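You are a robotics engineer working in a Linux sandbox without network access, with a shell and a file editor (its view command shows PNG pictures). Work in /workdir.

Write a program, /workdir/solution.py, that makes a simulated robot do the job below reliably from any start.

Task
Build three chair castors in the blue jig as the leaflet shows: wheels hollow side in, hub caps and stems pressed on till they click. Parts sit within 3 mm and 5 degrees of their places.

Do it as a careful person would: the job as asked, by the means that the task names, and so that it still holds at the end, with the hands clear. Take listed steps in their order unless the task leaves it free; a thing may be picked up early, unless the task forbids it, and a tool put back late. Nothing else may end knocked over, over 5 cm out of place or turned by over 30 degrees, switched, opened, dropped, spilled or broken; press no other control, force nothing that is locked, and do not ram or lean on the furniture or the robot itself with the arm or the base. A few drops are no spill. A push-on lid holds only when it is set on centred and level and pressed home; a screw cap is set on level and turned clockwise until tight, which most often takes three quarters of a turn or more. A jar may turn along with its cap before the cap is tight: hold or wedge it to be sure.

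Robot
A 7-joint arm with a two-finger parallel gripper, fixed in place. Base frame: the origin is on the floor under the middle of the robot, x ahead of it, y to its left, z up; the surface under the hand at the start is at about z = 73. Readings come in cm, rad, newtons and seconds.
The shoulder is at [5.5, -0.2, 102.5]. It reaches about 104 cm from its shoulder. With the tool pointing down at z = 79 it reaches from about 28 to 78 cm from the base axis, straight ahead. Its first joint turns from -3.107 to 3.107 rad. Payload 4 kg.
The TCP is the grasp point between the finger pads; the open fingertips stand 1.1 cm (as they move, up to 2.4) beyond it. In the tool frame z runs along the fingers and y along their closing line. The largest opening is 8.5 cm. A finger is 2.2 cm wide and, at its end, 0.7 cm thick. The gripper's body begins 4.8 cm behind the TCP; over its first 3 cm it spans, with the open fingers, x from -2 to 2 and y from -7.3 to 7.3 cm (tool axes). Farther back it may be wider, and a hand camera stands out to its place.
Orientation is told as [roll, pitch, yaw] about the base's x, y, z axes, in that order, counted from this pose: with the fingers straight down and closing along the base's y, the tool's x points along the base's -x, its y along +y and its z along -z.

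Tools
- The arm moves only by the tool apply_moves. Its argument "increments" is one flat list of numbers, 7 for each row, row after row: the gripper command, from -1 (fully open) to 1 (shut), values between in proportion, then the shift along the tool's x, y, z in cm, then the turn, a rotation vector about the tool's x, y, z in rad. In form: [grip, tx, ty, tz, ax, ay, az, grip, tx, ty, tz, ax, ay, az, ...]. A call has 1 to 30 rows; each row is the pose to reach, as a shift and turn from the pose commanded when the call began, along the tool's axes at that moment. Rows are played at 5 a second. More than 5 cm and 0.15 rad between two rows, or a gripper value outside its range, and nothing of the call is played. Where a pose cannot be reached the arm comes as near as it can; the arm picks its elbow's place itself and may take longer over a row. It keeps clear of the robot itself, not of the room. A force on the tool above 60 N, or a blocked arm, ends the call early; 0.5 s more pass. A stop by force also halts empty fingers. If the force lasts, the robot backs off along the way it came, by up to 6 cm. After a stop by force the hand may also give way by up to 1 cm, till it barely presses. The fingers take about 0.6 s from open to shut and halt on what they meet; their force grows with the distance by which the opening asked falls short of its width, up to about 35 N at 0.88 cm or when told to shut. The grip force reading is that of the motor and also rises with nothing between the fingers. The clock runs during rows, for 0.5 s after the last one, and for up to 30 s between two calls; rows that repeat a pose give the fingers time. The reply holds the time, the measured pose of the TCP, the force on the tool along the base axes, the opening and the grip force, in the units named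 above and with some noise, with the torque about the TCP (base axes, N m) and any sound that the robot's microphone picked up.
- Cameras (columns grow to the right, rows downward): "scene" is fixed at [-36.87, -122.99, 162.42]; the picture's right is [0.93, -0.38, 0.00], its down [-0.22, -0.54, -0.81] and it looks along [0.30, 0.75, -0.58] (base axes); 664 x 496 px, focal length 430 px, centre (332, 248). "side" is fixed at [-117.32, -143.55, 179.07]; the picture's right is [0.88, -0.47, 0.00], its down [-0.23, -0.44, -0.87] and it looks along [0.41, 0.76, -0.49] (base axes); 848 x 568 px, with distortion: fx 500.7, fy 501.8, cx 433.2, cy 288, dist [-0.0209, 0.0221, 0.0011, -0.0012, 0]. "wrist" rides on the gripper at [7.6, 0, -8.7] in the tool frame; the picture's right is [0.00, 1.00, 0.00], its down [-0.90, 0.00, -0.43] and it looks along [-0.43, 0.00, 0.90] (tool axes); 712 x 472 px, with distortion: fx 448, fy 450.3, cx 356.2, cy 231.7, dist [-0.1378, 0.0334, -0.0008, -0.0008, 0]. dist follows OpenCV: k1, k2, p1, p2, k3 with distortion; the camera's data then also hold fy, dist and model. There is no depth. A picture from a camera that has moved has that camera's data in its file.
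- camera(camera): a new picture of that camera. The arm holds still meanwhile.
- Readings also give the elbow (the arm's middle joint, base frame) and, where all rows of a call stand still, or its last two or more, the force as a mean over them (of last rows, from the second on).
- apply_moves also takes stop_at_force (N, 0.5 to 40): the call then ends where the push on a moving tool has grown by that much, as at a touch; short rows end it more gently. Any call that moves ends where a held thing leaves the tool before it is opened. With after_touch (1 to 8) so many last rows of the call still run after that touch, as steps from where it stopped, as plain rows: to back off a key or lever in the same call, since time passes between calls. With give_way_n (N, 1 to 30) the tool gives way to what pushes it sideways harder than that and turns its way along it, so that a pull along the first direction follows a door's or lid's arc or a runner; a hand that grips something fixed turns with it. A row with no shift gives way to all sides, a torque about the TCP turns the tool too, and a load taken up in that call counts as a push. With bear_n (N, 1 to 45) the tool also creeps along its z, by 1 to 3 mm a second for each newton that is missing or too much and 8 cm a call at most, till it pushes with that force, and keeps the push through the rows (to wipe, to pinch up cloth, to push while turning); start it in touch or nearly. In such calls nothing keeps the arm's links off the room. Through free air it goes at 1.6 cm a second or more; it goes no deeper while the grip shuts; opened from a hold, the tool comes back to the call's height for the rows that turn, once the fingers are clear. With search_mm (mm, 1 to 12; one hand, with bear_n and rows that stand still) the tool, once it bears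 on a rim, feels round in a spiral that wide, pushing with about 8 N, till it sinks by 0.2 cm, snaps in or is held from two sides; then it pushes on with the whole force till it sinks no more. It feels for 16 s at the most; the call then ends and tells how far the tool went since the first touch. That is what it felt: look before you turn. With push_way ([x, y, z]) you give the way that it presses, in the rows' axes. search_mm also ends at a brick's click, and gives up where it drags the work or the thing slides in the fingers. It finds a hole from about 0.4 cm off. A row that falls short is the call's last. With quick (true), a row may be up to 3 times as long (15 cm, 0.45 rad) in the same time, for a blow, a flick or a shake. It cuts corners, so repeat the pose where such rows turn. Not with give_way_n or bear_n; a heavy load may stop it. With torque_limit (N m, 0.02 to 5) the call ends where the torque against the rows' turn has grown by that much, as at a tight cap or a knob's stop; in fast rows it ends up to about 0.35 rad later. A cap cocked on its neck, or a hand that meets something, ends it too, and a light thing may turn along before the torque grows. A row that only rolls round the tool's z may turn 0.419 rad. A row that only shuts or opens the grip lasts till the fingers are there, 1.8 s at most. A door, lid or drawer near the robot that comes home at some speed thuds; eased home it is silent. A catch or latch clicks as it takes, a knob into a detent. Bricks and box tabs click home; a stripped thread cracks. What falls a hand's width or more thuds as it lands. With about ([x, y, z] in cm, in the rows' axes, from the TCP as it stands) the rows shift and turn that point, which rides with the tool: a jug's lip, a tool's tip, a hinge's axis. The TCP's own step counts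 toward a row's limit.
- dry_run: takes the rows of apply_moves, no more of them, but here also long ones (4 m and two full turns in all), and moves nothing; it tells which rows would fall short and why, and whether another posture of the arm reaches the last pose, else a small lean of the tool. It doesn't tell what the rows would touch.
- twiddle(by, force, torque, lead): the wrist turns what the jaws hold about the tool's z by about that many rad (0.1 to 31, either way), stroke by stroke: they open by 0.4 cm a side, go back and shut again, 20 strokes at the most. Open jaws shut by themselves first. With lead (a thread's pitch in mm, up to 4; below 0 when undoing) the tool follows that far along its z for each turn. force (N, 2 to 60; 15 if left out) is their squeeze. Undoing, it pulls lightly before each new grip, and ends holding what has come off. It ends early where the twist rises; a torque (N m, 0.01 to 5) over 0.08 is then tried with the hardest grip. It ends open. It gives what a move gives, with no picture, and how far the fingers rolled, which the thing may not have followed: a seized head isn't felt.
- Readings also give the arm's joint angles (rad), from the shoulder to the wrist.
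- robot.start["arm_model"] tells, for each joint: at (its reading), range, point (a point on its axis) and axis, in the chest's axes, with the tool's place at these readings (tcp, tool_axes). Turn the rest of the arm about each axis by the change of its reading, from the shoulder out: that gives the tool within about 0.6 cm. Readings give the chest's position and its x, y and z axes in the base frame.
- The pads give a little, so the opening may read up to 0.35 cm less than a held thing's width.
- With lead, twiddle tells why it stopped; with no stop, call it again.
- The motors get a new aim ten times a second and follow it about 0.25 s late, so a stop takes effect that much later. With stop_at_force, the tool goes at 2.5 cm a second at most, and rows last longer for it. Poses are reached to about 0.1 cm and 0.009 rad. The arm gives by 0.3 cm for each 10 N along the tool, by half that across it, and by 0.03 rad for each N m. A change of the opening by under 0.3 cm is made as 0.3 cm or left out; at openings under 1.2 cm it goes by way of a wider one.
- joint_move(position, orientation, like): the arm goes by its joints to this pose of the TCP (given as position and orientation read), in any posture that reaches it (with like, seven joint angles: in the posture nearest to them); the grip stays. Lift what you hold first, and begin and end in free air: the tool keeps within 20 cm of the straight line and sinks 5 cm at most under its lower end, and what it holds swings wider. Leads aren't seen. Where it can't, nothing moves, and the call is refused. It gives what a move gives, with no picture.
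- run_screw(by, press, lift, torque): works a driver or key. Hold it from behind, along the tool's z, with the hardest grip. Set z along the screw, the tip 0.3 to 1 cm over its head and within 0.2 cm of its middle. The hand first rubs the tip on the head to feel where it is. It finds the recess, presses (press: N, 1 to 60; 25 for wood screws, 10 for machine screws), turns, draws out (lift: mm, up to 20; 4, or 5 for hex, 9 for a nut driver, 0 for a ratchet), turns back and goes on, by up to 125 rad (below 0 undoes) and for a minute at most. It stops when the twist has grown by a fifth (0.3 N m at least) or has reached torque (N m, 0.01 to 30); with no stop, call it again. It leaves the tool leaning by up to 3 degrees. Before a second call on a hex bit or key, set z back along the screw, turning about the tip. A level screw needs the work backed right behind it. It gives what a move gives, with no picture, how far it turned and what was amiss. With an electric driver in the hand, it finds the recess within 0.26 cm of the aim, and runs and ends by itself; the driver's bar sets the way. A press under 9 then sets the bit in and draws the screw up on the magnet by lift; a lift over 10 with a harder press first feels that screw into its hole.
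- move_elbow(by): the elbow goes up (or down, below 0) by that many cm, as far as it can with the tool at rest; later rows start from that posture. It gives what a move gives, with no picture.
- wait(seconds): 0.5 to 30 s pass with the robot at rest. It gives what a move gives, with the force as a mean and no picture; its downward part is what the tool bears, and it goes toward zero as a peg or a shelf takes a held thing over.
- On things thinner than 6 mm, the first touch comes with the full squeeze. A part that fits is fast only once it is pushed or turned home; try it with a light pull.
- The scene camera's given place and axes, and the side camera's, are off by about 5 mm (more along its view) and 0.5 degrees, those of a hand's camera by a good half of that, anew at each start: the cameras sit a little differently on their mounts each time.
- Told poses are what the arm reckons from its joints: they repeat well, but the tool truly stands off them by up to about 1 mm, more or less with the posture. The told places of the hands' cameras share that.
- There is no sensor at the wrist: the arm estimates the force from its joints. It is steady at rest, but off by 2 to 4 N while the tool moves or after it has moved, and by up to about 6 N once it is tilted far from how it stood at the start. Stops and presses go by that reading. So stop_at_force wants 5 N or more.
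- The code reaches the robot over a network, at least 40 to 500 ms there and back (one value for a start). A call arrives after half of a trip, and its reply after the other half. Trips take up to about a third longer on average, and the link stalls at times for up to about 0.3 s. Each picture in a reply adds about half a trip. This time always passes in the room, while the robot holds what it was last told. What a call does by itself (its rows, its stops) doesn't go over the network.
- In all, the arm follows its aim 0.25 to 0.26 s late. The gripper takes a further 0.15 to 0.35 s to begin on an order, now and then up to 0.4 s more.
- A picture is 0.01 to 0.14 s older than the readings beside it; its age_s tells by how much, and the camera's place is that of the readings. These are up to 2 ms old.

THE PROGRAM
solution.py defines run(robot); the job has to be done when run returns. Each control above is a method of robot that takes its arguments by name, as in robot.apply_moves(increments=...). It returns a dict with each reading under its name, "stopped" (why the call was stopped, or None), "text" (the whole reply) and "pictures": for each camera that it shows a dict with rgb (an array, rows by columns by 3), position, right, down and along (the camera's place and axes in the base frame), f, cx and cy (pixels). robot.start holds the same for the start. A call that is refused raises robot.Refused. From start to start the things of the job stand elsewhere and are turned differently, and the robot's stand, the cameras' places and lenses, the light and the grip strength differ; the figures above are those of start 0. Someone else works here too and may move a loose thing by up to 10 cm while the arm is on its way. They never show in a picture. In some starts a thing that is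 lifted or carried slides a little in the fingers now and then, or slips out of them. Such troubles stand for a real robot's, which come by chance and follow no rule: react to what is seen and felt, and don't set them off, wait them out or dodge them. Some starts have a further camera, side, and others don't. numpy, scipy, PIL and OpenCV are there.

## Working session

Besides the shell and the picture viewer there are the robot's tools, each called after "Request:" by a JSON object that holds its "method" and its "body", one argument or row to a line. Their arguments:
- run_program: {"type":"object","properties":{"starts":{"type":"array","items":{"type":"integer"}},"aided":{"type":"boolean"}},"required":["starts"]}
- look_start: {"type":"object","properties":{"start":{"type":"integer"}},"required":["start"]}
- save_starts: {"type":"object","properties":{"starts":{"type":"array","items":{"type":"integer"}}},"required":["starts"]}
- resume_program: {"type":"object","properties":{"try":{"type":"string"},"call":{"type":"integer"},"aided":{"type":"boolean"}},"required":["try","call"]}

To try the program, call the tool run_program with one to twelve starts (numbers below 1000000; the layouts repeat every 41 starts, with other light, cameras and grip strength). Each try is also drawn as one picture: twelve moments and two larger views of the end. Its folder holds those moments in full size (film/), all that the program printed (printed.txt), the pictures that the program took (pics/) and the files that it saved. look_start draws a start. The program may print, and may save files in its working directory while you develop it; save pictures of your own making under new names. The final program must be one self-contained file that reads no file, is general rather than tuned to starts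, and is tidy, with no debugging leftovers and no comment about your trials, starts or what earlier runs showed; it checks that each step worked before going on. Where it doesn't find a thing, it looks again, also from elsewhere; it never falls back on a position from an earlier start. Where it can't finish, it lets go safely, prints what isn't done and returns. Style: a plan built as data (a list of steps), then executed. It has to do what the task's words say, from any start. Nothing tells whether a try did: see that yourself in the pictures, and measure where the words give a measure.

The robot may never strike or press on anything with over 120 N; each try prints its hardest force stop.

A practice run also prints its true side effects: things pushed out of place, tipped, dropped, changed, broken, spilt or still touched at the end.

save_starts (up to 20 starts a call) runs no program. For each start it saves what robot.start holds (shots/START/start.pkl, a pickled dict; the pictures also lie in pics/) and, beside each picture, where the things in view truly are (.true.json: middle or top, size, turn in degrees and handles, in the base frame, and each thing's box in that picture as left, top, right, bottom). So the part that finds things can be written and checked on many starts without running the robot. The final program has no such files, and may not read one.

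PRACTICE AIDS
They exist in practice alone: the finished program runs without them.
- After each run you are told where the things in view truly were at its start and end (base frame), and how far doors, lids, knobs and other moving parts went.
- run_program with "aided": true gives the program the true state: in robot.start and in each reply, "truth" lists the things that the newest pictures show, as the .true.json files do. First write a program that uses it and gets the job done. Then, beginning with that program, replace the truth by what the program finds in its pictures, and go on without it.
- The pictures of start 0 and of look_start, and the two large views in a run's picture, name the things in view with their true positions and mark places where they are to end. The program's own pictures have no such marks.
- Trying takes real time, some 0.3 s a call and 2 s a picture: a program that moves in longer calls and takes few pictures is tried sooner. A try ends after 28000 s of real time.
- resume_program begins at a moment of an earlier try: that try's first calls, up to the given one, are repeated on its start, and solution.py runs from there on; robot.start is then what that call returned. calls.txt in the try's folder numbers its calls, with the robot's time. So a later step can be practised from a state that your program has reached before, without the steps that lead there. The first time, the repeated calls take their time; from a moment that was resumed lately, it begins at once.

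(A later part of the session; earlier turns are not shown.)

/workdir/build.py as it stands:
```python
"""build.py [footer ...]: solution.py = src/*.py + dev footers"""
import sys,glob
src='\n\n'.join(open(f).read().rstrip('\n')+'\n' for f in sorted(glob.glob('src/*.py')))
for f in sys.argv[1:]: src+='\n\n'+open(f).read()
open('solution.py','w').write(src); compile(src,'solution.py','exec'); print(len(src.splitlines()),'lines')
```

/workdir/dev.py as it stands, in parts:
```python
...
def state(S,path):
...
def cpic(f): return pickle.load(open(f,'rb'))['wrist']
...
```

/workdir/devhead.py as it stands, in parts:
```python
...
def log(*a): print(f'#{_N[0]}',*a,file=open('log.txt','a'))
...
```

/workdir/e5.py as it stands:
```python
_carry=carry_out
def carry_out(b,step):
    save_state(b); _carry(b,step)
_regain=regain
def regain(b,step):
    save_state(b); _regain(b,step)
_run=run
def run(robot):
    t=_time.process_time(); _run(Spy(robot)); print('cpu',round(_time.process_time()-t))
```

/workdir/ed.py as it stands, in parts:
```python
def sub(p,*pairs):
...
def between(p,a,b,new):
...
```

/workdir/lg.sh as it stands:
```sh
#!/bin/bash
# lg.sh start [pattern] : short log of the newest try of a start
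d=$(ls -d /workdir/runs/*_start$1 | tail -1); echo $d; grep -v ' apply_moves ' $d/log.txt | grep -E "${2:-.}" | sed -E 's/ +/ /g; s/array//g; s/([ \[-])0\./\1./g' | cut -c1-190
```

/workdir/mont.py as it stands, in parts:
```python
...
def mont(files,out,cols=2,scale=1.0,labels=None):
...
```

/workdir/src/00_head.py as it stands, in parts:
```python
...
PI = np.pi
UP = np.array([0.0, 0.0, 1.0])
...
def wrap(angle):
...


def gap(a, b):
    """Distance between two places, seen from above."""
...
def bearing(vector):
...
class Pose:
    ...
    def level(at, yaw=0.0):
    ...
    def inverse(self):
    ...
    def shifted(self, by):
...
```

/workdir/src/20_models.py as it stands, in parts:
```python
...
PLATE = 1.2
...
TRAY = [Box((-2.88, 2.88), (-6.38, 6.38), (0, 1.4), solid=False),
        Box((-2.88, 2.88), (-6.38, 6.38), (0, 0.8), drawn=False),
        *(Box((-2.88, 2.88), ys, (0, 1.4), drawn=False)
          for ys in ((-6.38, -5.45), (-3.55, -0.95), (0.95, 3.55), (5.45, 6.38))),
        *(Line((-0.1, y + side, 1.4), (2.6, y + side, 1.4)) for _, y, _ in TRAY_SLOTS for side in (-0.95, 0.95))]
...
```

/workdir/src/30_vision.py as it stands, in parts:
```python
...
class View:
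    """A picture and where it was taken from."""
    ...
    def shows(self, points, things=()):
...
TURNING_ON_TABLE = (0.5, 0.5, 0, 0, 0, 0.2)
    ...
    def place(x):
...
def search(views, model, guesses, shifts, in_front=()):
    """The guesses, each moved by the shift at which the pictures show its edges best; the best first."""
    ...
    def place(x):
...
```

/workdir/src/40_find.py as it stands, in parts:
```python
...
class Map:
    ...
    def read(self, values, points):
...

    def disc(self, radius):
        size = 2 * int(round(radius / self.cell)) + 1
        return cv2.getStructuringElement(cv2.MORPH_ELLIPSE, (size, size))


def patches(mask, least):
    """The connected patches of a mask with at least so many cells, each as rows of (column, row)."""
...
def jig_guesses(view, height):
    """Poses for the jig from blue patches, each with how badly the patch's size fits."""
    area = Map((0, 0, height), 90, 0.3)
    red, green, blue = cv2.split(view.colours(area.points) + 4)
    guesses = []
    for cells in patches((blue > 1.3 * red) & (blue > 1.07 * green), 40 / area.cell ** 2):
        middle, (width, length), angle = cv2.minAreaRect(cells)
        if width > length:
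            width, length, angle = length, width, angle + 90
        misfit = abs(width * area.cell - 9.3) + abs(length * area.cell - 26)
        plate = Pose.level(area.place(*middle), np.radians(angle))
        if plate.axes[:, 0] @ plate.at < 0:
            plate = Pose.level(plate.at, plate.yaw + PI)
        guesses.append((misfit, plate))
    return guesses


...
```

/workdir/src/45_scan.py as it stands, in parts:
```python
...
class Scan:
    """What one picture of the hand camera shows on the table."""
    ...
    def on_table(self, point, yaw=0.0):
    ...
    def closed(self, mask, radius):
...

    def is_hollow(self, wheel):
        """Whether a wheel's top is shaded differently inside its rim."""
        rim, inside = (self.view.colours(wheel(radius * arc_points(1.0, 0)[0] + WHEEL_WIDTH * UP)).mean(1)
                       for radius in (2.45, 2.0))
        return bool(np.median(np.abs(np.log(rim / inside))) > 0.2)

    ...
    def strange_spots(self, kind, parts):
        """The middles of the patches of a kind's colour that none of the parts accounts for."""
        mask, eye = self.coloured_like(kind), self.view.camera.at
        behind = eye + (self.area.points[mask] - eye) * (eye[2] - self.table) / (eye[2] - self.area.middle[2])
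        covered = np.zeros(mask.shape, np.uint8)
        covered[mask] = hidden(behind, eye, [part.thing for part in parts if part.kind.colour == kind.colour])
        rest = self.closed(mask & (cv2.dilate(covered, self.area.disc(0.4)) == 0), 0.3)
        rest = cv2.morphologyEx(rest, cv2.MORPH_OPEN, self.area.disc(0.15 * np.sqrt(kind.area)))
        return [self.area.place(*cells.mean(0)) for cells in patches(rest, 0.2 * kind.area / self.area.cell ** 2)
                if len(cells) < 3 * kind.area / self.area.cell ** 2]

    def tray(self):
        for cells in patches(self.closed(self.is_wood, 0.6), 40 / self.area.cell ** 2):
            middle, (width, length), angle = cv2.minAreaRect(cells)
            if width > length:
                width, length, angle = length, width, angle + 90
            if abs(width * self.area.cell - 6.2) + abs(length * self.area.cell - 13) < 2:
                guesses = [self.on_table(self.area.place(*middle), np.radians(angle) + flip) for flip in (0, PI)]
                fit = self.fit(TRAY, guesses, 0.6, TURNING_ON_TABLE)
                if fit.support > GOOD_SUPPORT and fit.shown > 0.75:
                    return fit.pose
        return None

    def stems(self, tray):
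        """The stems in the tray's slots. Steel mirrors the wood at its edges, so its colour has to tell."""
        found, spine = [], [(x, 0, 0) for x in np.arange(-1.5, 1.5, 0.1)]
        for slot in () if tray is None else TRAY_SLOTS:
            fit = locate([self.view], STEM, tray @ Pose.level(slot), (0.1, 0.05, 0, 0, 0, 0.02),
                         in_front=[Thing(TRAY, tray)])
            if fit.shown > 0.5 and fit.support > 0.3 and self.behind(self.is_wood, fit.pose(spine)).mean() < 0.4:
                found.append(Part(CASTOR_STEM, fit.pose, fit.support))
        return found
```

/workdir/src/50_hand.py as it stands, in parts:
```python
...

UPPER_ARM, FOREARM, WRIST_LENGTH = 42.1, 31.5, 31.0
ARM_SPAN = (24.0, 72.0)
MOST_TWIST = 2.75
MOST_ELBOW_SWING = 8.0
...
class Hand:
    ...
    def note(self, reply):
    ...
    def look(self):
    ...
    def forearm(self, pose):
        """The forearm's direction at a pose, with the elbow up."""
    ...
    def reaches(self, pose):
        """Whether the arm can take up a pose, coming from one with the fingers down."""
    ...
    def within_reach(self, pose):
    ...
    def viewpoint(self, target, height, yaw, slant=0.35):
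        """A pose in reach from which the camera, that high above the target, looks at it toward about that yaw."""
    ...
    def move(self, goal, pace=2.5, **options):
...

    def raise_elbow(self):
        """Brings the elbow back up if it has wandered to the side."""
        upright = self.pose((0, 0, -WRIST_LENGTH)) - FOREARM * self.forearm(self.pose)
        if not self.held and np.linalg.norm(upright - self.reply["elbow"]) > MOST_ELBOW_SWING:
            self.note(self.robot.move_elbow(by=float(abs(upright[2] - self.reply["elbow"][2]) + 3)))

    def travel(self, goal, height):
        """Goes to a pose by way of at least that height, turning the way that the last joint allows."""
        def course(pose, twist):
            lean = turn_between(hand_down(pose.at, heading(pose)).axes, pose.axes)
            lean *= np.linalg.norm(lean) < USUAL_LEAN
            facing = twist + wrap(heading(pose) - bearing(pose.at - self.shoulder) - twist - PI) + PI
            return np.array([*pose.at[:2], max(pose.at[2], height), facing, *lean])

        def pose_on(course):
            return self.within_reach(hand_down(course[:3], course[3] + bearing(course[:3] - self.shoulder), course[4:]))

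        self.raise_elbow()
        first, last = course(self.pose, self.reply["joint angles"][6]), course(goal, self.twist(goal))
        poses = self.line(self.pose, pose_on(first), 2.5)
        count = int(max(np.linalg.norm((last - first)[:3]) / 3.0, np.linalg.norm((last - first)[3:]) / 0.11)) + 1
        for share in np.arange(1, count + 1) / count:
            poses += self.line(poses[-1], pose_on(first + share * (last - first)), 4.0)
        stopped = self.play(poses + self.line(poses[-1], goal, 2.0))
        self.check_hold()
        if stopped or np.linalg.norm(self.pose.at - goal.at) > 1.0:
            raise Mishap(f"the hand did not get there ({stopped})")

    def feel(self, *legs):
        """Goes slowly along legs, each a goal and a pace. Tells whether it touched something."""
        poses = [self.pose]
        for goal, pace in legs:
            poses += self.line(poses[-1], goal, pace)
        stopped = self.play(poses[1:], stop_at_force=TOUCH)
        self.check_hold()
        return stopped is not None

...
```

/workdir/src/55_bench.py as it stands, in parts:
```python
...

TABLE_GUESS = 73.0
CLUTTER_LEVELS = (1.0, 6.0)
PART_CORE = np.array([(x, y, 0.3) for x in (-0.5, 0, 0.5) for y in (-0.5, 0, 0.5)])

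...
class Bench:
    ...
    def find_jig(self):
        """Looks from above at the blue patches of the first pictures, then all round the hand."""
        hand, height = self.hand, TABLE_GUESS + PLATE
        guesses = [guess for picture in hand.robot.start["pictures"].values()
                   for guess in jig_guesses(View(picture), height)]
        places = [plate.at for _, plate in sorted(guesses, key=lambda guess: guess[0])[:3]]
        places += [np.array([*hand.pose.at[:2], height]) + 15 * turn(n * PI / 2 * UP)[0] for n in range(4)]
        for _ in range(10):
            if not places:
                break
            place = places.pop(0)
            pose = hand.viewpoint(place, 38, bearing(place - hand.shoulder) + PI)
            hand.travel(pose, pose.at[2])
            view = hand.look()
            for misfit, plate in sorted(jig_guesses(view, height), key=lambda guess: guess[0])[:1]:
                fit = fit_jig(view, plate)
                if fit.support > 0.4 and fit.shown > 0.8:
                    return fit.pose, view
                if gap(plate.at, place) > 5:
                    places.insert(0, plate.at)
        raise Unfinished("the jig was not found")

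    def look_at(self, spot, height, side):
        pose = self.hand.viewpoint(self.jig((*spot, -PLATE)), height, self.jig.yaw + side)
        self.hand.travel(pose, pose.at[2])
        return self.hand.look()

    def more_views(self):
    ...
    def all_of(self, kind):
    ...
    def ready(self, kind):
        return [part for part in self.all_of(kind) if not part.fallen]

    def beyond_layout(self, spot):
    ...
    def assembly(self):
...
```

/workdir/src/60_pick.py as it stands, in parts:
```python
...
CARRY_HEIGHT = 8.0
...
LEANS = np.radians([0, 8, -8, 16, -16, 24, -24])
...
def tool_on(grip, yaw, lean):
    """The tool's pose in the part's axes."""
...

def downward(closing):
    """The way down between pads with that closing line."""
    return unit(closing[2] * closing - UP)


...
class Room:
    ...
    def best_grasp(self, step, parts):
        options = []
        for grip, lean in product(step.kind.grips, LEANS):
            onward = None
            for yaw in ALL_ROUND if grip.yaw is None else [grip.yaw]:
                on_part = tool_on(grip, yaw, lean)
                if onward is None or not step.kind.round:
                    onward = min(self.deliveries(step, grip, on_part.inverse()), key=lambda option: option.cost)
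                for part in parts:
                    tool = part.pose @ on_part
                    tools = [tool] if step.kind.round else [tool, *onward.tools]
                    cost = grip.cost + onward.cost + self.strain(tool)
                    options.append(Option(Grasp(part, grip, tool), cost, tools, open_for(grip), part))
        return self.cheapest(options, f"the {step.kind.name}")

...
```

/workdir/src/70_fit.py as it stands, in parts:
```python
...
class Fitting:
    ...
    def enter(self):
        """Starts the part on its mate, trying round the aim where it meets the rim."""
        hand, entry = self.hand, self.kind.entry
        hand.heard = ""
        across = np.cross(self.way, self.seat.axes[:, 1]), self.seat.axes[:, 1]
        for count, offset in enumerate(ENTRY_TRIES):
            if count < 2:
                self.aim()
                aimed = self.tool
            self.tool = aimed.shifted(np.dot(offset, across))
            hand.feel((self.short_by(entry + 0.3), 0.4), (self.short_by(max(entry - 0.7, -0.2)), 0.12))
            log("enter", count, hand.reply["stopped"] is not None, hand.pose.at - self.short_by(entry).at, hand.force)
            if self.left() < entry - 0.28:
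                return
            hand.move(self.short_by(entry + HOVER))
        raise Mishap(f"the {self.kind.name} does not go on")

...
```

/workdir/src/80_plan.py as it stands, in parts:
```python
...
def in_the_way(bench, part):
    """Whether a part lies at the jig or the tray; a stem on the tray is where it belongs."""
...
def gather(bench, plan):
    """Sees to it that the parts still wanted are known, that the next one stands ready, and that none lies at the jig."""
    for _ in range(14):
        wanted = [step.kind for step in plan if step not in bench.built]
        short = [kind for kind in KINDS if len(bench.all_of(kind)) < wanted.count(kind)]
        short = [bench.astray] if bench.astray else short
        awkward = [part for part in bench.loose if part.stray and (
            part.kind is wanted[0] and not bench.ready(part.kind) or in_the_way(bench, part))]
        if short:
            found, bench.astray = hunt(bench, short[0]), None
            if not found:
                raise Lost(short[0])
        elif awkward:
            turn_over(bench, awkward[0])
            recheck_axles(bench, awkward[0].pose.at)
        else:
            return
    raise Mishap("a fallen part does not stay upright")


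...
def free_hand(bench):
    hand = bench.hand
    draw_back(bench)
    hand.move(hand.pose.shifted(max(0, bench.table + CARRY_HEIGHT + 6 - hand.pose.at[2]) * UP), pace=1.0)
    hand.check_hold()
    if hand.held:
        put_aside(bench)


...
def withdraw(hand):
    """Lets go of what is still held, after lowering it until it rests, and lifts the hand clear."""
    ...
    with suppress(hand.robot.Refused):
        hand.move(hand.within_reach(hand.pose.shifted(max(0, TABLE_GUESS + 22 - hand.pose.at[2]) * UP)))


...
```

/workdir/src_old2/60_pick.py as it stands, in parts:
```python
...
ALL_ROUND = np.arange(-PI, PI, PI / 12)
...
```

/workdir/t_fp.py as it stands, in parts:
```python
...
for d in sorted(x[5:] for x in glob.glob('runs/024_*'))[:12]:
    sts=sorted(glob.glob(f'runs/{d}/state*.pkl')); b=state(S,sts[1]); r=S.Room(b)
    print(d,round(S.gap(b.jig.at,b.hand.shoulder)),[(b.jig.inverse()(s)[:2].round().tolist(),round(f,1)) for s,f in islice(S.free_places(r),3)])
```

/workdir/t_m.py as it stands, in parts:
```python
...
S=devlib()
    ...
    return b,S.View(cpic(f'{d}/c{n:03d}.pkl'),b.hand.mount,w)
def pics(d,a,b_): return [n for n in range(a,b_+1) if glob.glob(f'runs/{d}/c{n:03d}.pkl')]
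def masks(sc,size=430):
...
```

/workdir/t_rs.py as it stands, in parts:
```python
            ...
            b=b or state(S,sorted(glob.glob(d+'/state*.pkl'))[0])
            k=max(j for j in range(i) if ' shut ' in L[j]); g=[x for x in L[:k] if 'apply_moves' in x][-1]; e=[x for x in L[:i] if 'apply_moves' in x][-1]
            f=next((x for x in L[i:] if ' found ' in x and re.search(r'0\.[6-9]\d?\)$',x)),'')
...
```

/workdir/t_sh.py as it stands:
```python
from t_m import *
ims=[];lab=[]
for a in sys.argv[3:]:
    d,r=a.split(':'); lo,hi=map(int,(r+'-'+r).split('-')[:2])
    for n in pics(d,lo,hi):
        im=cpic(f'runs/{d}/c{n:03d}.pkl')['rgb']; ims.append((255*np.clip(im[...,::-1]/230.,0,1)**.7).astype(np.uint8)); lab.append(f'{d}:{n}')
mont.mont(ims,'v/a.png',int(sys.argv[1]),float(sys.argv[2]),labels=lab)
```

```bash
cd /workdir && cat > t_a.py <<'E'
from t_m import *
d='034_start124'
import glob
b=state(S,sorted(glob.glob(f'runs/{d}/state*.pkl'))[0])
ims=[];lab=[]
tray=b.jig((-11.6,0,-1.2))
for n in pics(d,1,80):
    v=S.View(cpic(f'runs/{d}/c{n:03d}.pkl'),b.hand.mount,8.5)
    if not v.shows(tray[None])[0]: continue
    sc=S.Scan(v,b.table,b.table_colour,b.assembly()); row=[]
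    for cells in S.patches(sc.closed(sc.is_wood,.6),10/.15**2):
        middle,(w,l),a=cv2.minAreaRect(cells)
        if w>l: w,l,a=l,w,a+90
        if S.gap(sc.area.place(*middle),tray)>8: continue
        fit=sc.fit(S.TRAY,[sc.on_table(sc.area.place(*middle),np.radians(a)+f) for f in (0,np.pi)],.6,S.TURNING_ON_TABLE)
        row.append(f'area {len(cells)*.15**2:.0f} {w*.15:.1f}x{l*.15:.1f} {fit.support:.2f} {fit.shown:.2f}')
    print(n,row,np.median(sc.area.read(sc.blue,b.jig([(-11.6+x,y,0) for x in (-2,-1,0,1,2) for y in (-2.2,2.2)]))).round(2))
    if len(ims)<8: ims+=masks(sc,300); lab+=[str(n),'']
mont.mont(ims,'v/a.png',4,1,labels=lab)
E
timeout 550 python t_a.py | cut -c1-400 | head -30
```

```text
3 ['area 78 9.4x12.8 0.58 1.00'] -0.3
5 ['area 82 10.2x13.0 0.43 0.99'] -0.38
7 ['area 70 8.5x12.8 0.84 1.00'] -0.19
9 ['area 77 10.0x13.0 0.43 0.92'] -0.35
16 ['area 47 5.9x14.4 0.55 0.72'] -0.46
18 ['area 83 9.5x13.4 0.61 1.00'] -0.38
24 ['area 78 9.4x14.3 0.55 1.00'] -0.46
28 ['area 83 9.7x13.4 0.54 1.00'] -0.42
30 ['area 29 4.9x10.9 0.77 0.41'] -0.41
32 ['area 52 8.0x12.7 0.81 0.91'] -0.17
34 ['area 37 5.0x12.4 0.73 0.53'] -0.11
38 ['area 41 7.3x9.7 0.37 0.86'] -0.08
40 ['area 78 8.1x13.2 0.81 1.00'] -0.35
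42 ['area 83 9.4x13.8 0.51 1.00'] -0.45
45 ['area 46 8.0x9.3 0.26 1.00'] -0.02
61 ['area 83 9.9x13.3 0.51 1.00'] -0.46
64 ['area 41 6.3x8.1 0.55 0.64'] -0.09
77 ['area 76 10.0x13.7 0.43 0.82'] -0.46
```

View /workdir/v/a.png

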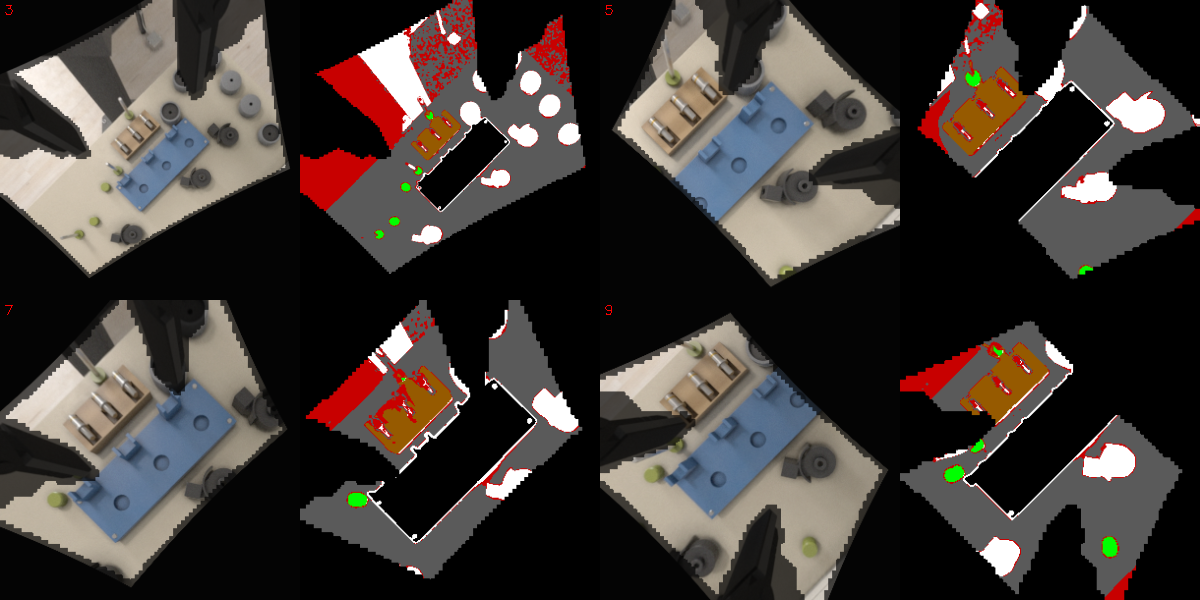

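```bash
cd /workdir && awk '{n=substr($1,2)+0} n>=61 && n<=76' runs/034_start129/log.txt | sed -E 's/apply_moves//; s/ w=.*q=/ q=/; s/stop_at_force/sf/' | cut -c1-230; grep -c 'stop_at_force' runs/034_start129/log.txt; for d in runs/034_start*; do echo $d $(grep -E ' enter ' $d/log.txt | awk '{printf "%s",($4=="True"?"T":"f")}'); done
```

```text
#61  t=124.1 {} p=[67.08, -48.48, 78.9] o=[0.003, 0.278, 2.363] f=[-2.1, 0.1, -1.2] q=[-0.7, 1.2, -0.0, 0.6, 0.1, 1.0, -0.1]  
#61 shut 0.81 [ 0.016  0.016 -0.02 ]
#61 cheapest the seat 0.43
#62  t=129.0 {} p=[58.05, -11.67, 80.7] o=[-0.002, 0.277, 2.871] f=[-0.8, -0.5, -0.5] q=[-0.3, 0.7, -0.1, 1.8, 0.2, 0.4, -0.2]  
#63 held [0.03  0.003 0.012] [ 0.    -0.001  0.   ] 0.70 | [-0.031  0.     0.11 ] [-0.001  0.001 -0.   ] 0.71 |
#63 jig [ 0.009 -0.042  0.043] 0.81 0.45
#64  t=131.7 {'sf': 7.0} p=[57.84, -11.84, 80.15] o=[0.007, 0.284, 2.883] f=[-1.6, -0.1, 0.6] q=[-0.3, 0.7, -0.1, 1.8, 0.2, 0.3, -0.2] stopped in row 8: the force on the tool chang {'stopped in row 8': "the force on the tool chang
#64 enter 0 True [ 0.    -0.039  0.017] [-1.6 -0.1  0.6]
#65  t=132.5 {} p=[57.82, -11.84, 80.77] o=[-0.002, 0.284, 2.88] f=[-1.0, -0.6, 0.2] q=[-0.3, 0.7, -0.1, 1.8, 0.2, 0.4, -0.2]  
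#66 held [-0.005 -0.003  0.002] [ 0.    -0.002  0.   ] 0.70 | [-0.003 -0.004  0.001] [ 0.001 -0.003  0.   ] 0.70 |
#66 jig [ 0.04  -0.046  0.055] 0.91 0.47
#67  t=135.5 {'sf': 7.0} p=[57.84, -11.83, 80.0] o=[-0.001, 0.276, 2.88] f=[-1.8, -0.6, -0.6] q=[-0.3, 0.7, -0.1, 1.8, 0.2, 0.4, -0.2] stopped in row 10: the force on the tool chan {'stopped in row 10': "the force on the tool chan
#67 enter 1 True [-0.025 -0.022 -0.147] [-1.8 -0.6 -0.6]
#68  t=136.3 {} p=[57.79, -11.82, 80.8] o=[-0.002, 0.283, 2.88] f=[-0.8, -0.4, -0.2] q=[-0.3, 0.7, -0.1, 1.8, 0.2, 0.4, -0.2]  
#69  t=138.3 {'sf': 7.0} p=[58.11, -11.83, 80.49] o=[0.009, 0.283, 2.883] f=[-0.6, 0.0, 0.8] q=[-0.3, 0.7, -0.1, 1.8, 0.2, 0.4, -0.2] stopped in row 7: the force on the tool chang {'stopped in row 7': "the force on the tool change
#69 enter 2 True [ 0.125 -0.022  0.343] [-0.6  0.   0.8]
#70  t=139.2 {} p=[57.94, -11.79, 80.85] o=[-0.002, 0.283, 2.88] f=[-1.5, -1.5, -0.9] q=[-0.3, 0.7, -0.1, 1.8, 0.2, 0.4, -0.2]  
#71  t=141.0 {'sf': 7.0} p=[57.99, -11.67, 80.49] o=[-0.002, 0.283, 2.88] f=[-2.1, 0.3, 0.9] q=[-0.3, 0.7, -0.1, 1.8, 0.2, 0.4, -0.2] stopped in row 6: the force on the tool chang {'stopped in row 6': "the force on the tool change
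#71 enter 3 True [0.065 0.034 0.343] [-2.1  0.3  0.9]
#72  t=141.8 {} p=[57.86, -11.73, 80.78] o=[-0.002, 0.283, 2.88] f=[-1.0, 0.6, -0.6] q=[-0.3, 0.7, -0.1, 1.8, 0.2, 0.4, -0.2]  
#73  t=144.5 {'sf': 7.0} p=[57.83, -11.78, 80.01] o=[0.009, 0.283, 2.875] f=[-0.6, -0.5, 1.3] q=[-0.3, 0.7, -0.1, 1.8, 0.2, 0.3, -0.2] stopped in row 10: the force on the tool chan {'stopped in row 10': "the force on the tool chan
#73 enter 4 True [ 0.025 -0.076 -0.137] [-0.6 -0.5  1.3]
#74  t=145.3 {} p=[57.76, -11.6, 80.82] o=[0.0, 0.283, 2.881] f=[-1.6, 0.4, -1.5] q=[-0.3, 0.7, -0.1, 1.8, 0.2, 0.4, -0.2]  
#75  t=148.1 {'sf': 7.0} p=[57.83, -11.84, 80.02] o=[0.0, 0.283, 2.881] f=[-2.4, -0.3, 0.5] q=[-0.3, 0.7, -0.1, 1.8, 0.2, 0.3, -0.2] stopped in row 11: the force on the tool chan {'stopped in row 11': "the force on the tool change
#75 enter 5 True [ 0.085 -0.032 -0.127] [-2.4 -0.3  0.5]
#76  t=148.9 {} p=[57.78, -11.83, 80.8] o=[0.0, 0.283, 2.88] f=[-0.1, -1.9, 0.9] q=[-0.3, 0.7, -0.1, 1.8, 0.2, 0.4, -0.2]  
84
runs/034_start123 fffffffffffffTfffff
runs/034_start124 fffffffTfTffffffTTTTTff
runs/034_start125 ffTffffffffffTffff
runs/034_start126 fTfTfffffffffTffffff
runs/034_start127 ffffffffffffffTffff
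runs/034_start128 fTfffffffffffTTTTffffff
runs/034_start129 ffTTTTTTTTTTTTTTfffffffTfffffffff
runs/034_start130 ffffffffffffffffff
runs/034_start131 fffTffffffffffffffT
runs/034_start132 ffffffffffffffffff
runs/034_start133 fTffffffffffffffff
runs/034_start134
```

```bash
cd /workdir && awk '{n=substr($1,2)+0} n==69 || n==73' runs/034_start129/log.txt | grep -o "{'stopped in.*" | cut -c1-400; bash lg.sh 124 'enter' | sed -n '9,23p'; bash lg.sh 128 'enter' | sed -n '15,20p'; python t_sh.py 3 0.6 034_start129:59-66 
```

```text
{'stopped in row 7': "the force on the tool changed by as much as was asked; the commanded pose now lies on the row's line, as far along as the tool got"}
{'stopped in row 10': "the force on the tool changed by as much as was asked; the commanded pose now lies on the row's line, as far along as the tool got"}
#450 enter 0 True [ .127 -.015 .039] [-.7 .1 1.9]
#453 enter 1 False [ .079 .068 -.684] [-.6 1. .5]
#469 enter 0 True [ .091 .023 -.043] [ .3 2.6 -.7]
#472 enter 1 False [ .023 .028 -.665] [.9 .7 .8]
#487 enter 0 False [-.002 .024 -.625] [1. 1.2 .8]
#499 enter 0 False [ .043 .025 -.64 ] [.1 .9 . ]
#511 enter 0 False [ .03 .075 -.69 ] [1.1 .5 1.4]
#523 enter 0 False [-.053 .019 -.527] [. .9 3.6]
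#547 enter 0 False [-.056 .025 -.519] [.9 1.2 1.6]
#572 enter 0 True [ .043 -.121 -.025] [.7 .4 .8]
#575 enter 1 True [ .089 -.088 -.015] [-1.4 1. 2.1]
#577 enter 2 True [-.006 -.073 -.035] [-2. .3 2.9]
#579 enter 3 True [-.047 -.109 -.025] [-.9 2.7 1.6]
#581 enter 4 True [ .048 -.024 -.025] [-.2 2.3 1.2]
#583 enter 5 False [ .004 -.052 -.595] [ 1. -.2 2.2]
#197 enter 0 True [-.011 -.126 -.021] [-.7 1.1 3.1]
#200 enter 1 True [ .001 -.115 -.001] [.4 .7 1.7]
#202 enter 2 True [ .026 -.04 -.021] [-.2 1.2 3.1]
#204 enter 3 True [-.005 -.026 -.021] [-.8 1.7 2.2]
#206 enter 4 False [-.01 -.031 -.571] [.4 1.2 2.2]
#232 enter 0 False [-.008 -.097 -.492] [-2.1 1.4 5. ]
```

View /workdir/v/a.png

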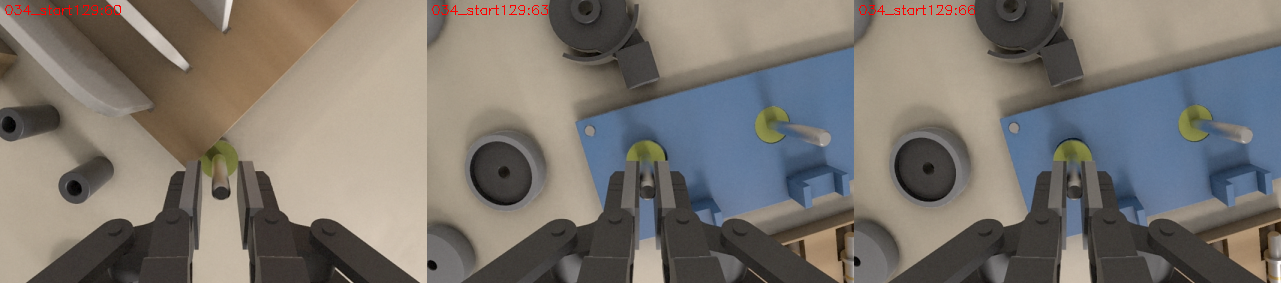

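```bash
cd /workdir && cat > t_en.py <<'E'
import glob,re,sys,collections,numpy as np
R=collections.defaultdict(list)
for f in sum((glob.glob(f'runs/{r}_start*/log.txt') for r in sys.argv[1:]),[]):
    kind=None;row=None
    for l in open(f):
        m=re.match(r'#\d+ cheapest the (axle|lower wheel|body|upper wheel|hub cap|stem) ',l)
        if m: kind=m.group(1)
        if ' apply_moves ' in l: m=re.search(r'stopped in row (\d+)',l); row=m and int(m.group(1))
        m=re.match(r'#\d+ enter (\d+) (\w+) \[(.*?)\]',l)
        if m:
            v=np.array(m.group(3).split(),float); d=v[2] if kind!='stem' else -np.hypot(v[0],v[1])
            R[kind,m.group(2)].append((round(float(d),2),row))
for k in sorted(R):
    v=np.array([x[0] for x in R[k]]); print(k,len(v),np.percentile(v,[0,5,25,50,75,95,100]).round(2), sorted(collections.Counter((round(a,1)+0.0,b) for a,b in R[k]).items()) if k[1]=='True' else '')
E
python t_en.py 023 024 025 031 032 034 | cut -c1-700
```

```text
('axle', 'False') 148 [-0.58 -0.55 -0.53 -0.5  -0.48 -0.43 -0.29] 
('axle', 'True') 24 [-0.51 -0.47 -0.16 -0.11  0.34  0.36  0.37] [((-0.5, 11), 2), ((-0.4, 10), 3), ((-0.2, 10), 1), ((-0.1, 9), 1), ((-0.1, 10), 5), ((-0.1, 11), 2), ((0.0, 8), 1), ((0.1, 9), 1), ((0.3, 6), 2), ((0.3, 7), 4), ((0.4, 6), 1), ((0.4, 7), 1)]
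('body', 'False') 152 [-0.84 -0.8  -0.74 -0.7  -0.67 -0.63 -0.57] 
('body', 'True') 12 [-0.13 -0.09 -0.01  0.04  0.09  0.09  0.1 ] [((-0.1, 10), 1), ((-0.1, 11), 1), ((0.0, 9), 3), ((0.0, 10), 2), ((0.1, 9), 3), ((0.1, 10), 2)]
('hub cap', 'False') 149 [-0.71 -0.64 -0.61 -0.58 -0.56 -0.51 -0.34] 
('hub cap', 'True') 54 [-0.61 -0.24 -0.22 -0.09 -0.03 -0.01  0.02] [((-0.6, 11), 2), ((-0.2, 9), 1), ((-0.2, 10), 6), ((-0.2, 11), 7), ((-0.1, 8), 1), ((-0.1, 9), 7), ((-0.1, 10), 12), ((-0.1, 11), 1), ((0.0, 8), 2), ((0.0, 9), 5), ((0.0, 10), 9), ((0.0, 11), 1)]
('lower wheel', 'False') 153 [-0.85 -0.77 -0.74 -0.7  -0.68 -0.63 -0.58] 
('lower wheel', 'True') 4 [-0.09 -0.09 -0.08 -0.06 -0.02  0.03  0.04] [((-0.1, 7), 1), ((-0.1, 10), 1), ((0.0, 9), 2)]
('stem', 'False') 143 [-0.85 -0.8  -0.74 -0.7  -0.67 -0.62 -0.59] 
('stem', 'True') 17 [-0.34 -0.33 -0.29 -0.25 -0.17 -0.12 -0.07] [((-0.3, 6), 5), ((-0.3, 7), 1), ((-0.3, 9), 1), ((-0.2, 7), 2), ((-0.2, 8), 4), ((-0.1, 9), 2), ((-0.1, 10), 2)]
('upper wheel', 'False') 152 [-0.81 -0.78 -0.73 -0.7  -0.67 -0.62 -0.58] 
('upper wheel', 'True') 5 [-0.04 -0.04 -0.04  0.    0.06  0.07  0.07] [((0.0, 8), 1), ((0.0, 9), 1), ((0.0, 10), 1), ((0.1, 7), 1), ((0.1, 9), 1)]
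```

```bash
cd /workdir && cat > p_.py <<'E'
from ed import *
sub('src/50_hand.py',
('''UPPER_ARM, FOREARM, WRIST_LENGTH = 42.1, 31.5, 31.0
''','''TABLE_GUESS = 73.0
UPPER_ARM, FOREARM, WRIST_LENGTH = 42.1, 31.5, 31.0
'''),
('''    def raise_elbow(self):
        """Brings the elbow back up if it has wandered to the side."""
        upright = self.pose((0, 0, -WRIST_LENGTH)) - FOREARM * self.forearm(self.pose)
        if not self.held and np.linalg.norm(upright - self.reply["elbow"]) > MOST_ELBOW_SWING:
''','''    def rise_to(self, height, pace=2.5):
        self.move(self.within_reach(self.pose.shifted(max(0, height - self.pose.at[2]) * UP)), pace)

    def mend_posture(self):
        """Brings the arm back to its usual posture if it bends over backward or its elbow has wandered aside."""
        angles = self.reply["joint angles"]
        if min(angles[1], angles[5]) < 0 or abs(angles[2]) > PI / 2:
            self.rise_to(TABLE_GUESS + 36)
            facing = bearing(self.pose.at - self.shoulder)
            self.note(self.robot.joint_move(position=self.pose.at.tolist(), orientation=[0, 0, wrap(facing + PI)],
                                            like=[facing, 0.3, 0, 1.5, 0, 1.4, 0]))
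        upright = self.pose((0, 0, -WRIST_LENGTH)) - FOREARM * self.forearm(self.pose)
        if np.linalg.norm(upright - self.reply["elbow"]) > MOST_ELBOW_SWING:
'''),
('''        self.raise_elbow()
''','''        if not self.held:
            self.mend_posture()
'''),
('''    def feel(self, *legs):''','''    def look_from(self, pose):
        """A picture from a pose high over the table, or from as near to it as the hand gets."""
        with suppress(Mishap, self.robot.Refused):
            self.travel(pose, pose.at[2])
        return self.look()

    def feel(self, *legs):'''))
sub('src/55_bench.py',
('''TABLE_GUESS = 73.0
''',''),
('''            pose = hand.viewpoint(place, 38, bearing(place - hand.shoulder) + PI)
            hand.travel(pose, pose.at[2])
            view = hand.look()
''','''            view = hand.look_from(hand.viewpoint(place, 38, bearing(place - hand.shoulder) + PI))
'''),
('''        pose = self.hand.viewpoint(self.jig((*spot, -PLATE)), height, self.jig.yaw + side)
        self.hand.travel(pose, pose.at[2])
        return self.hand.look()
''','''        return self.hand.look_from(self.hand.viewpoint(self.jig((*spot, -PLATE)), height, self.jig.yaw + side))
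'''),
('''        return [part for part in self.all_of(kind) if not part.fallen]
''','''        """The parts of a kind that stand upright where a usual grip reaches them."""
        tools = [tool.shifted(CARRY_HEIGHT * UP) for grip, lean in product(kind.grips, LEANS) for tool in tools_on(grip, lean)]
        return [part for part in self.all_of(kind)
                if not part.fallen and any(self.hand.reaches(part.pose @ tool) for tool in tools)]
'''))
sub('src/60_pick.py',
('''def downward(closing):''','''def tools_on(grip, lean):
    return [tool_on(grip, yaw, lean) for yaw in (ALL_ROUND if grip.yaw is None else [grip.yaw])]


def downward(closing):'''),
('''            for yaw in ALL_ROUND if grip.yaw is None else [grip.yaw]:
                on_part = tool_on(grip, yaw, lean)
''','''            for on_part in tools_on(grip, lean):
'''))
sub('src/70_fit.py',('max(entry - 0.7, -0.2)','max(entry - 0.7, 0)'))
sub('src/80_plan.py',
('''        awkward = [part for part in bench.loose if part.stray and (
            part.kind is wanted[0] and not bench.ready(part.kind) or in_the_way(bench, part))]
''','''        awkward = [] if bench.ready(wanted[0]) else bench.all_of(wanted[0])
        awkward += [part for part in bench.loose if part.stray and in_the_way(bench, part)]
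'''),
('''    hand.move(hand.pose.shifted(max(0, bench.table + CARRY_HEIGHT + 6 - hand.pose.at[2]) * UP), pace=1.0)
''','''    hand.rise_to(bench.table + CARRY_HEIGHT + 6, pace=1.0)
'''),
('''        hand.move(hand.within_reach(hand.pose.shifted(max(0, TABLE_GUESS + 22 - hand.pose.at[2]) * UP)))
''','''        hand.rise_to(TABLE_GUESS + 22)
'''))
between('src/45_scan.py','    def tray(self):','    def stems(self, tray):','''    def tray(self):
        """The tray's pose, from a patch of wood of about its size, or None."""
        wood = cv2.morphologyEx(self.closed(self.is_wood, 0.6), cv2.MORPH_OPEN, self.area.disc(2.0))
        for cells in patches(wood, 40 / self.area.cell ** 2):
            plate, size = self.area.rectangle(cells)
            if np.abs(size - (6.2, 13)).sum() < 4:
                guesses = [self.on_table(plate.at, plate.yaw + flip + skew) for flip in (0, PI) for skew in (-0.06, 0, 0.06)]
                fit = self.fit(TRAY, guesses, 1.2, TURNING_ON_TABLE)
                if fit.support > 0.66 and fit.shown > 0.75:
                    return fit.pose
        return None

''')
sub('src/40_find.py',
('''    def disc(self, radius):''','''    def rectangle(self, cells):
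        """The least rectangle round some cells: its pose, with y along it, and its width and length."""
        middle, (width, length), angle = cv2.minAreaRect(cells)
        pose = Pose.level(self.place(*middle), np.radians(angle + 90 * (width > length)))
        return pose, np.sort([width, length]) * self.cell

    def disc(self, radius):'''),
('''        middle, (width, length), angle = cv2.minAreaRect(cells)
        if width > length:
            width, length, angle = length, width, angle + 90
        misfit = abs(width * area.cell - 9.3) + abs(length * area.cell - 26)
        plate = Pose.level(area.place(*middle), np.radians(angle))
''','''        plate, size = area.rectangle(cells)
'''),
('guesses.append((misfit, plate))','guesses.append((np.abs(size - (9.3, 26)).sum(), plate))'))
E
cat ed.py; python p_.py && grep -n 'def tray' -B3 -A16 src/45_scan.py | head -30
cat > t_tr.py <<'E'
from t_m import *
import glob
for d in sum((sorted(glob.glob(f'runs/{r}_start*')) for r in sys.argv[1:]),[]):
    st=sorted(glob.glob(d+'/state*.pkl'))
    if not st: continue
    b=state(S,st[0]); out=[]; sup=[]
    for n in pics(d[5:],1,24):
        v=S.View(cpic(f'{d}/c{n:03d}.pkl'),b.hand.mount,8.5)
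        if not v.shows(b.jig([(-11.6,0,-1.2)]))[0]: continue
        sc=S.Scan(v,b.table,b.table_colour,b.assembly()); f0=sc.fit; last=[]
        sc.fit=lambda *a:(last.append(f0(*a)),last[-1])[1]
        t=sc.tray(); sup+=[round(f.support,2) for f in last]
        if t is not None: q=b.jig.inverse()@t; out.append((*q.at[:2],q.yaw,len(sc.stems(t))))
    o=np.array(out); print(d[5:],len(o),np.ptp(o[:,:3],axis=0).round(2) if len(o) else None,o[:,3].astype(int) if len(o) else '',sup,flush=True)
E
timeout 550 python t_tr.py 034 024 025 | cut -c1-150
```

```text
def sub(p,*pairs):
    s=open(p).read()
    for a,b in pairs:
        assert s.count(a)==1,(p,a,s.count(a)); s=s.replace(a,b)
    open(p,'w').write(s)
def between(p,a,b,new):
    s=open(p).read(); i=s.index(a); j=s.index(b,i) if b else len(s); open(p,'w').write(s[:i]+new+s[j:])
113-        return [self.area.place(*cells.mean(0)) for cells in patches(rest, 0.2 * kind.area / self.area.cell ** 2)
114-                if len(cells) < 3 * kind.area / self.area.cell ** 2]
115-
116:    def tray(self):
117-        """The tray's pose, from a patch of wood of about its size, or None."""
118-        wood = cv2.morphologyEx(self.closed(self.is_wood, 0.6), cv2.MORPH_OPEN, self.area.disc(2.0))
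119-        for cells in patches(wood, 40 / self.area.cell ** 2):
120-            plate, size = self.area.rectangle(cells)
121-            if np.abs(size - (6.2, 13)).sum() < 4:
122-                guesses = [self.on_table(plate.at, plate.yaw + flip + skew) for flip in (0, PI) for skew in (-0.06, 0, 0.06)]
123-                fit = self.fit(TRAY, guesses, 1.2, TURNING_ON_TABLE)
124-                if fit.support > 0.66 and fit.shown > 0.75:
125-                    return fit.pose
126-        return None
127-
128-    def stems(self, tray):
129-        """The stems in the tray's slots. Steel mirrors the wood at its edges, so its colour has to tell."""
130-        found, spine = [], [(x, 0, 0) for x in np.arange(-1.5, 1.5, 0.1)]
131-        for slot in () if tray is None else TRAY_SLOTS:
132-            fit = locate([self.view], STEM, tray @ Pose.level(slot), (0.1, 0.05, 0, 0, 0, 0.02),
034_start123 1 [0. 0. 0.] [3] [0.96]
034_start124 4 [0.06 0.05 0.  ] [3 3 3 3] [0.81, 0.84, 0.73, 0.38, 0.95]
034_start125 5 [0.04 0.03 0.  ] [3 3 3 3 3] [0.98, 0.89, 0.97, 0.88, 0.94]
034_start126 2 [0.08 0.01 0.  ] [3 3] [0.97, 0.99]
034_start127 0 None  [0.3]
034_start128 0 None  []
034_start129 3 [0.05 0.01 0.  ] [3 3 3] [0.98, 0.98, 0.88]
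034_start130 1 [0. 0. 0.] [3] [0.85, 0.23]
034_start131 2 [0.01 0.02 0.  ] [3 3] [0.98, 0.89]
034_start132 2 [0.01 0.03 0.  ] [3 3] [0.97, 0.99]
034_start133 0 None  []
024_start41 2 [0.04 0.01 0.  ] [3 3] [0.97, 0.98]
024_start43 4 [0.07 0.03 0.  ] [3 3 3 3] [0.91, 0.98, 0.89, 0.98]
024_start45 2 [0.04 0.   0.  ] [3 3] [0.87, 0.37, 0.96]
024_start48 3 [0.07 0.03 0.  ] [3 3 3] [0.98, 0.98, 0.86]
024_start52 1 [0. 0. 0.] [3] [0.92]
024_start53 2 [0.02 0.01 0.  ] [3 3] [0.92, 0.98]
024_start54 4 [0.09 0.05 0.  ] [3 3 3 3] [0.98, 0.89, 0.88, 0.99]
024_start55 5 [0.07 0.02 0.  ] [3 3 3 3 3] [0.98, 0.94, 0.95, 0.92, 0.36, 0.97]
024_start56 0 None  []
024_start57 5 [0.04 0.05 0.  ] [3 3 3 3 3] [0.98, 0.92, 0.97, 0.88, 0.45, 0.99]
024_start59 5 [0.08 0.03 0.  ] [3 3 3 3 3] [0.98, 0.91, 0.96, 0.82, 0.99]
024_start60 2 [0.02 0.01 0.  ] [3 3] [0.78, 0.94]
025_start42 4 [0.08 0.02 0.  ] [3 3 3 3] [1.0, 0.86, 0.89, 0.23, 0.99]
025_start44 3 [0.01 0.01 0.  ] [3 3 3] [0.9, 0.88, 0.99]
025_start47 3 [0.02 0.03 0.  ] [3 3 3] [0.92, 0.97, 0.89]
025_start52 0 None  []
025_start53 2 [0.01 0.01 0.  ] [3 3] [0.92, 0.91]
025_start55 5 [0.09 0.03 0.  ] [3 3 3 3 3] [0.97, 0.93, 0.95, 0.89, 0.29, 0.97]
025_start59 4 [0.04 0.04 0.  ] [3 3 3 3] [0.91, 0.96, 0.82, 0.35, 0.98]
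025_start9 5 [0.03 0.06 0.  ] [3 3 3 3 3] [0.93, 0.79, 0.9, 0.83, 0.89]
```

```bash
cd /workdir && cat > p_.py <<'E'
from ed import *
between('src/45_scan.py','    def tray(self):','    def stems(self, tray):','''    def tray(self):
        """The tray's pose, or None: from a patch of wood of about its size, or one that is so without its offshoots."""
        masks = [self.closed(self.is_wood, 0.6), self.opened(self.closed(self.is_wood, 1.2), 2.0)]
        for cells in chain(*(patches(mask, 40 / self.area.cell ** 2) for mask in masks)):
            middle, size = self.area.rectangle(cells)
            if np.abs(size - (6.2, 13)).sum() < 4:
                guesses = [self.on_table(middle.at, middle.yaw + flip + skew)
                           for flip in (0, PI) for skew in (-0.06, 0, 0.06)]
                fit = self.fit(TRAY, guesses, 1.2, TURNING_ON_TABLE)
                if fit.support > 0.66 and fit.shown > 0.75:
                    return fit.pose
        return None

''')
sub('src/45_scan.py',
('''    def is_hollow(self, wheel):''','''    def opened(self, mask, radius):
        return cv2.morphologyEx(mask, cv2.MORPH_OPEN, self.area.disc(radius))

    def is_hollow(self, wheel):'''),
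('''        rest = cv2.morphologyEx(rest, cv2.MORPH_OPEN, self.area.disc(0.15 * np.sqrt(kind.area)))
''','''        rest = self.opened(rest, 0.15 * np.sqrt(kind.area))
'''))
E
python p_.py; timeout 550 python t_tr.py 034 024 025 032 031| cut -c1-150 | awk '{print $1,$2,$3,$4,$5}' | column -c 200
```

```text
bash: column: command not found
```

```bash
cd /workdir && timeout 550 python t_tr.py 034 024 025 032 031 > o1.txt; awk '{printf "%s:%s ",$1,$2}' o1.txt; echo; awk '$2<3' o1.txt | cut -c1-150
```

```text
034_start123:5 034_start124:6 034_start125:6 034_start126:5 034_start127:6 034_start128:7 034_start129:6 034_start130:5 034_start131:5 034_start132:5 034_start133:6 024_start41:5 024_start43:6 024_start45:6 024_start48:6 024_start52:5 024_start53:6 024_start54:6 024_start55:6 024_start56:5 024_start57:6 024_start59:5 024_start60:4 025_start42:6 025_start44:5 025_start47:6 025_start52:5 025_start53:6 025_start55:6 025_start59:5 025_start9:5 032_start101:5 032_start82:5 032_start83:5 032_start85:5 032_start89:6 032_start93:5 032_start96:6 032_start98:6 031_start10:5 031_start46:7 031_start49:4 031_start50:6 031_start58:6 031_start9:5 
```

```bash
cd /workdir && ls runs/034_start125/state* | tail -12 | tr '\n' ' '; python build.py devhead.py e5.py
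```

```text
runs/034_start125/state234.pkl runs/034_start125/state258.pkl runs/034_start125/state268.pkl runs/034_start125/state283.pkl runs/034_start125/state284.pkl runs/034_start125/state285.pkl runs/034_start125/state286.pkl runs/034_start125/state287.pkl runs/034_start125/state288.pkl runs/034_start125/state289.pkl runs/034_start125/state290.pkl runs/034_start125/state307.pkl 2149 lines
```

Request:
{"method": "run_program", "body": {
  "starts": [134,98,124,125]
}}

```text
start 134: the program ran to its end; ended at 726 s after 402 calls; force stops 0; side effects: none; picture: runs/035_start134/film.png
truly, at the start (base frame, cm): 
truly, at the end (base frame, cm): axle pin middle [48.5, -25.5, 76.7], turned -75.0 degrees; castor wheel middle [48.6, -16.9, 75.1], turned -161.0 degrees; castor wheel middle [48.5, -17.0, 78.0], turned -95.0 degrees; castor body middle [47.1, -34.3, 76.6], turned -89.0 degrees; axle pin middle [48.5, -34.0, 76.7], turned -35.0 degrees; castor wheel middle [48.5, -25.5, 75.1], turned -125.0 degrees; castor wheel middle [48.6, -33.9, 78.0], turned -74.0 degrees; castor body middle [47.1, -25.8, 76.6], turned -90.0 degrees; axle pin middle [48.5, -17.0, 76.7], turned -2.0 degrees; castor wheel middle [48.6, -34.0, 75.1], turned 26.0 degrees; castor wheel middle [48.5, -25.5, 78.0], turned -91.0 degrees; castor body middle [47.1, -17.3, 76.6], turned -90.0 degrees; hub cap middle [48.5, -25.5, 79.5], turned -25.0 degrees; castor stem middle [42.9, -18.9, 76.6], turned -90.0 degrees; hub cap middle [48.5, -17.0, 79.5], turned 98.0 degrees; castor stem middle [43.0, -36.0, 76.6], turned -89.0 degrees
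At the axle of castor 1: the axle does not go on.
At the body of castor 3: the body slipped out.
All three castors are built.
cpu 52

start 98: the program ran to its end; ended at 574 s after 314 calls; force stops 0; side effects: none; picture: runs/035_start98/film.png
truly, at the start (base frame, cm): 
truly, at the end (base frame, cm): axle pin middle [58.5, -20.5, 76.7], turned 132.0 degrees; castor wheel middle [58.5, -20.5, 75.1], turned -42.0 degrees; castor wheel middle [58.6, -12.0, 78.0], turned -60.0 degrees; castor body middle [57.1, -29.3, 76.6], turned -90.0 degrees; axle pin middle [58.5, -12.0, 76.7], turned -28.0 degrees; castor wheel middle [58.6, -28.9, 75.1], turned -85.0 degrees; castor wheel middle [58.6, -20.5, 78.0], turned -71.0 degrees; castor body middle [57.1, -12.3, 76.6], turned -90.0 degrees; axle pin middle [58.6, -28.9, 76.7], turned 147.0 degrees; castor wheel middle [58.5, -11.9, 75.1], turned 88.0 degrees; castor wheel middle [58.6, -28.9, 78.0], turned -63.0 degrees; castor body middle [57.1, -20.8, 76.6], turned -90.0 degrees; hub cap middle [58.5, -20.5, 79.5], turned -10.0 degrees; castor stem middle [52.9, -13.9, 76.6], turned -90.0 degrees; hub cap middle [58.6, -28.9, 79.5], turned -36.0 degrees; castor stem middle [52.9, -30.9, 76.6], turned -90.0 degrees
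All three castors are built.
cpu 38

start 124: the program ran to its end; ended at 702 s after 381 calls; force stops 0; side effects: none; picture: runs/035_start124/film.png
truly, at the start (base frame, cm): 
truly, at the end (base frame, cm): axle pin middle [40.0, -42.8, 76.7], turned -65.0 degrees; castor wheel middle [34.0, -48.8, 75.1], turned -149.0 degrees; castor wheel middle [40.0, -42.8, 78.0], turned -112.0 degrees; castor body middle [32.8, -48.0, 76.6], turned -135.0 degrees; axle pin middle [34.0, -48.8, 76.7], turned 147.0 degrees; castor wheel middle [27.9, -54.9, 75.1], turned -119.0 degrees; castor wheel middle [34.0, -48.8, 78.0], turned -140.0 degrees; castor body middle [26.7, -54.1, 76.6], turned -134.0 degrees; axle pin middle [28.0, -54.8, 76.7], turned -83.0 degrees; castor wheel middle [40.0, -42.8, 75.1], turned -165.0 degrees; castor wheel middle [28.0, -54.8, 78.0], turned -134.0 degrees; castor body middle [38.7, -42.0, 76.6], turned -135.0 degrees; hub cap middle [28.0, -54.8, 79.5], turned -180.0 degrees; castor stem middle [22.6, -52.2, 76.6], turned -134.0 degrees; hub cap middle [40.0, -42.8, 79.5], turned -62.0 degrees; castor stem middle [28.7, -46.2, 76.6], turned -135.0 degrees
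At the axle of castor 2: the axle slipped out.
At the body of castor 1: the body slipped out.
All three castors are built.
cpu 58

start 125: the program ran to its end; ended at 599 s after 308 calls; force stops 0; side effects: none; picture: runs/035_start125/film.png
truly, at the start (base frame, cm): 
truly, at the end (base frame, cm): axle pin middle [23.4, -59.4, 76.7], turned 90.0 degrees; castor wheel middle [29.4, -53.4, 75.1], turned 76.0 degrees; castor wheel middle [29.4, -53.4, 78.0], turned -113.0 degrees; castor body middle [22.2, -58.6, 76.6], turned -135.0 degrees; axle pin middle [17.4, -65.4, 76.7], turned 156.0 degrees; castor wheel middle [17.4, -65.4, 75.1], turned 130.0 degrees; castor wheel middle [17.4, -65.4, 78.0], turned -134.0 degrees; castor body middle [28.2, -52.6, 76.6], turned -135.0 degrees; axle pin middle [29.4, -53.4, 76.7], turned -62.0 degrees; castor wheel middle [23.4, -59.4, 75.1], turned -19.0 degrees; castor wheel middle [23.4, -59.4, 78.0], turned -122.0 degrees; castor body middle [16.2, -64.6, 76.6], turned -135.0 degrees; hub cap middle [17.4, -65.4, 79.5], turned -130.0 degrees; castor stem middle [24.1, -50.7, 76.6], turned -135.0 degrees; hub cap middle [29.4, -53.4, 79.5], turned -1.0 degrees; castor stem middle [12.1, -62.8, 76.6], turned -135.0 degrees
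All three castors are built.
cpu 34
```

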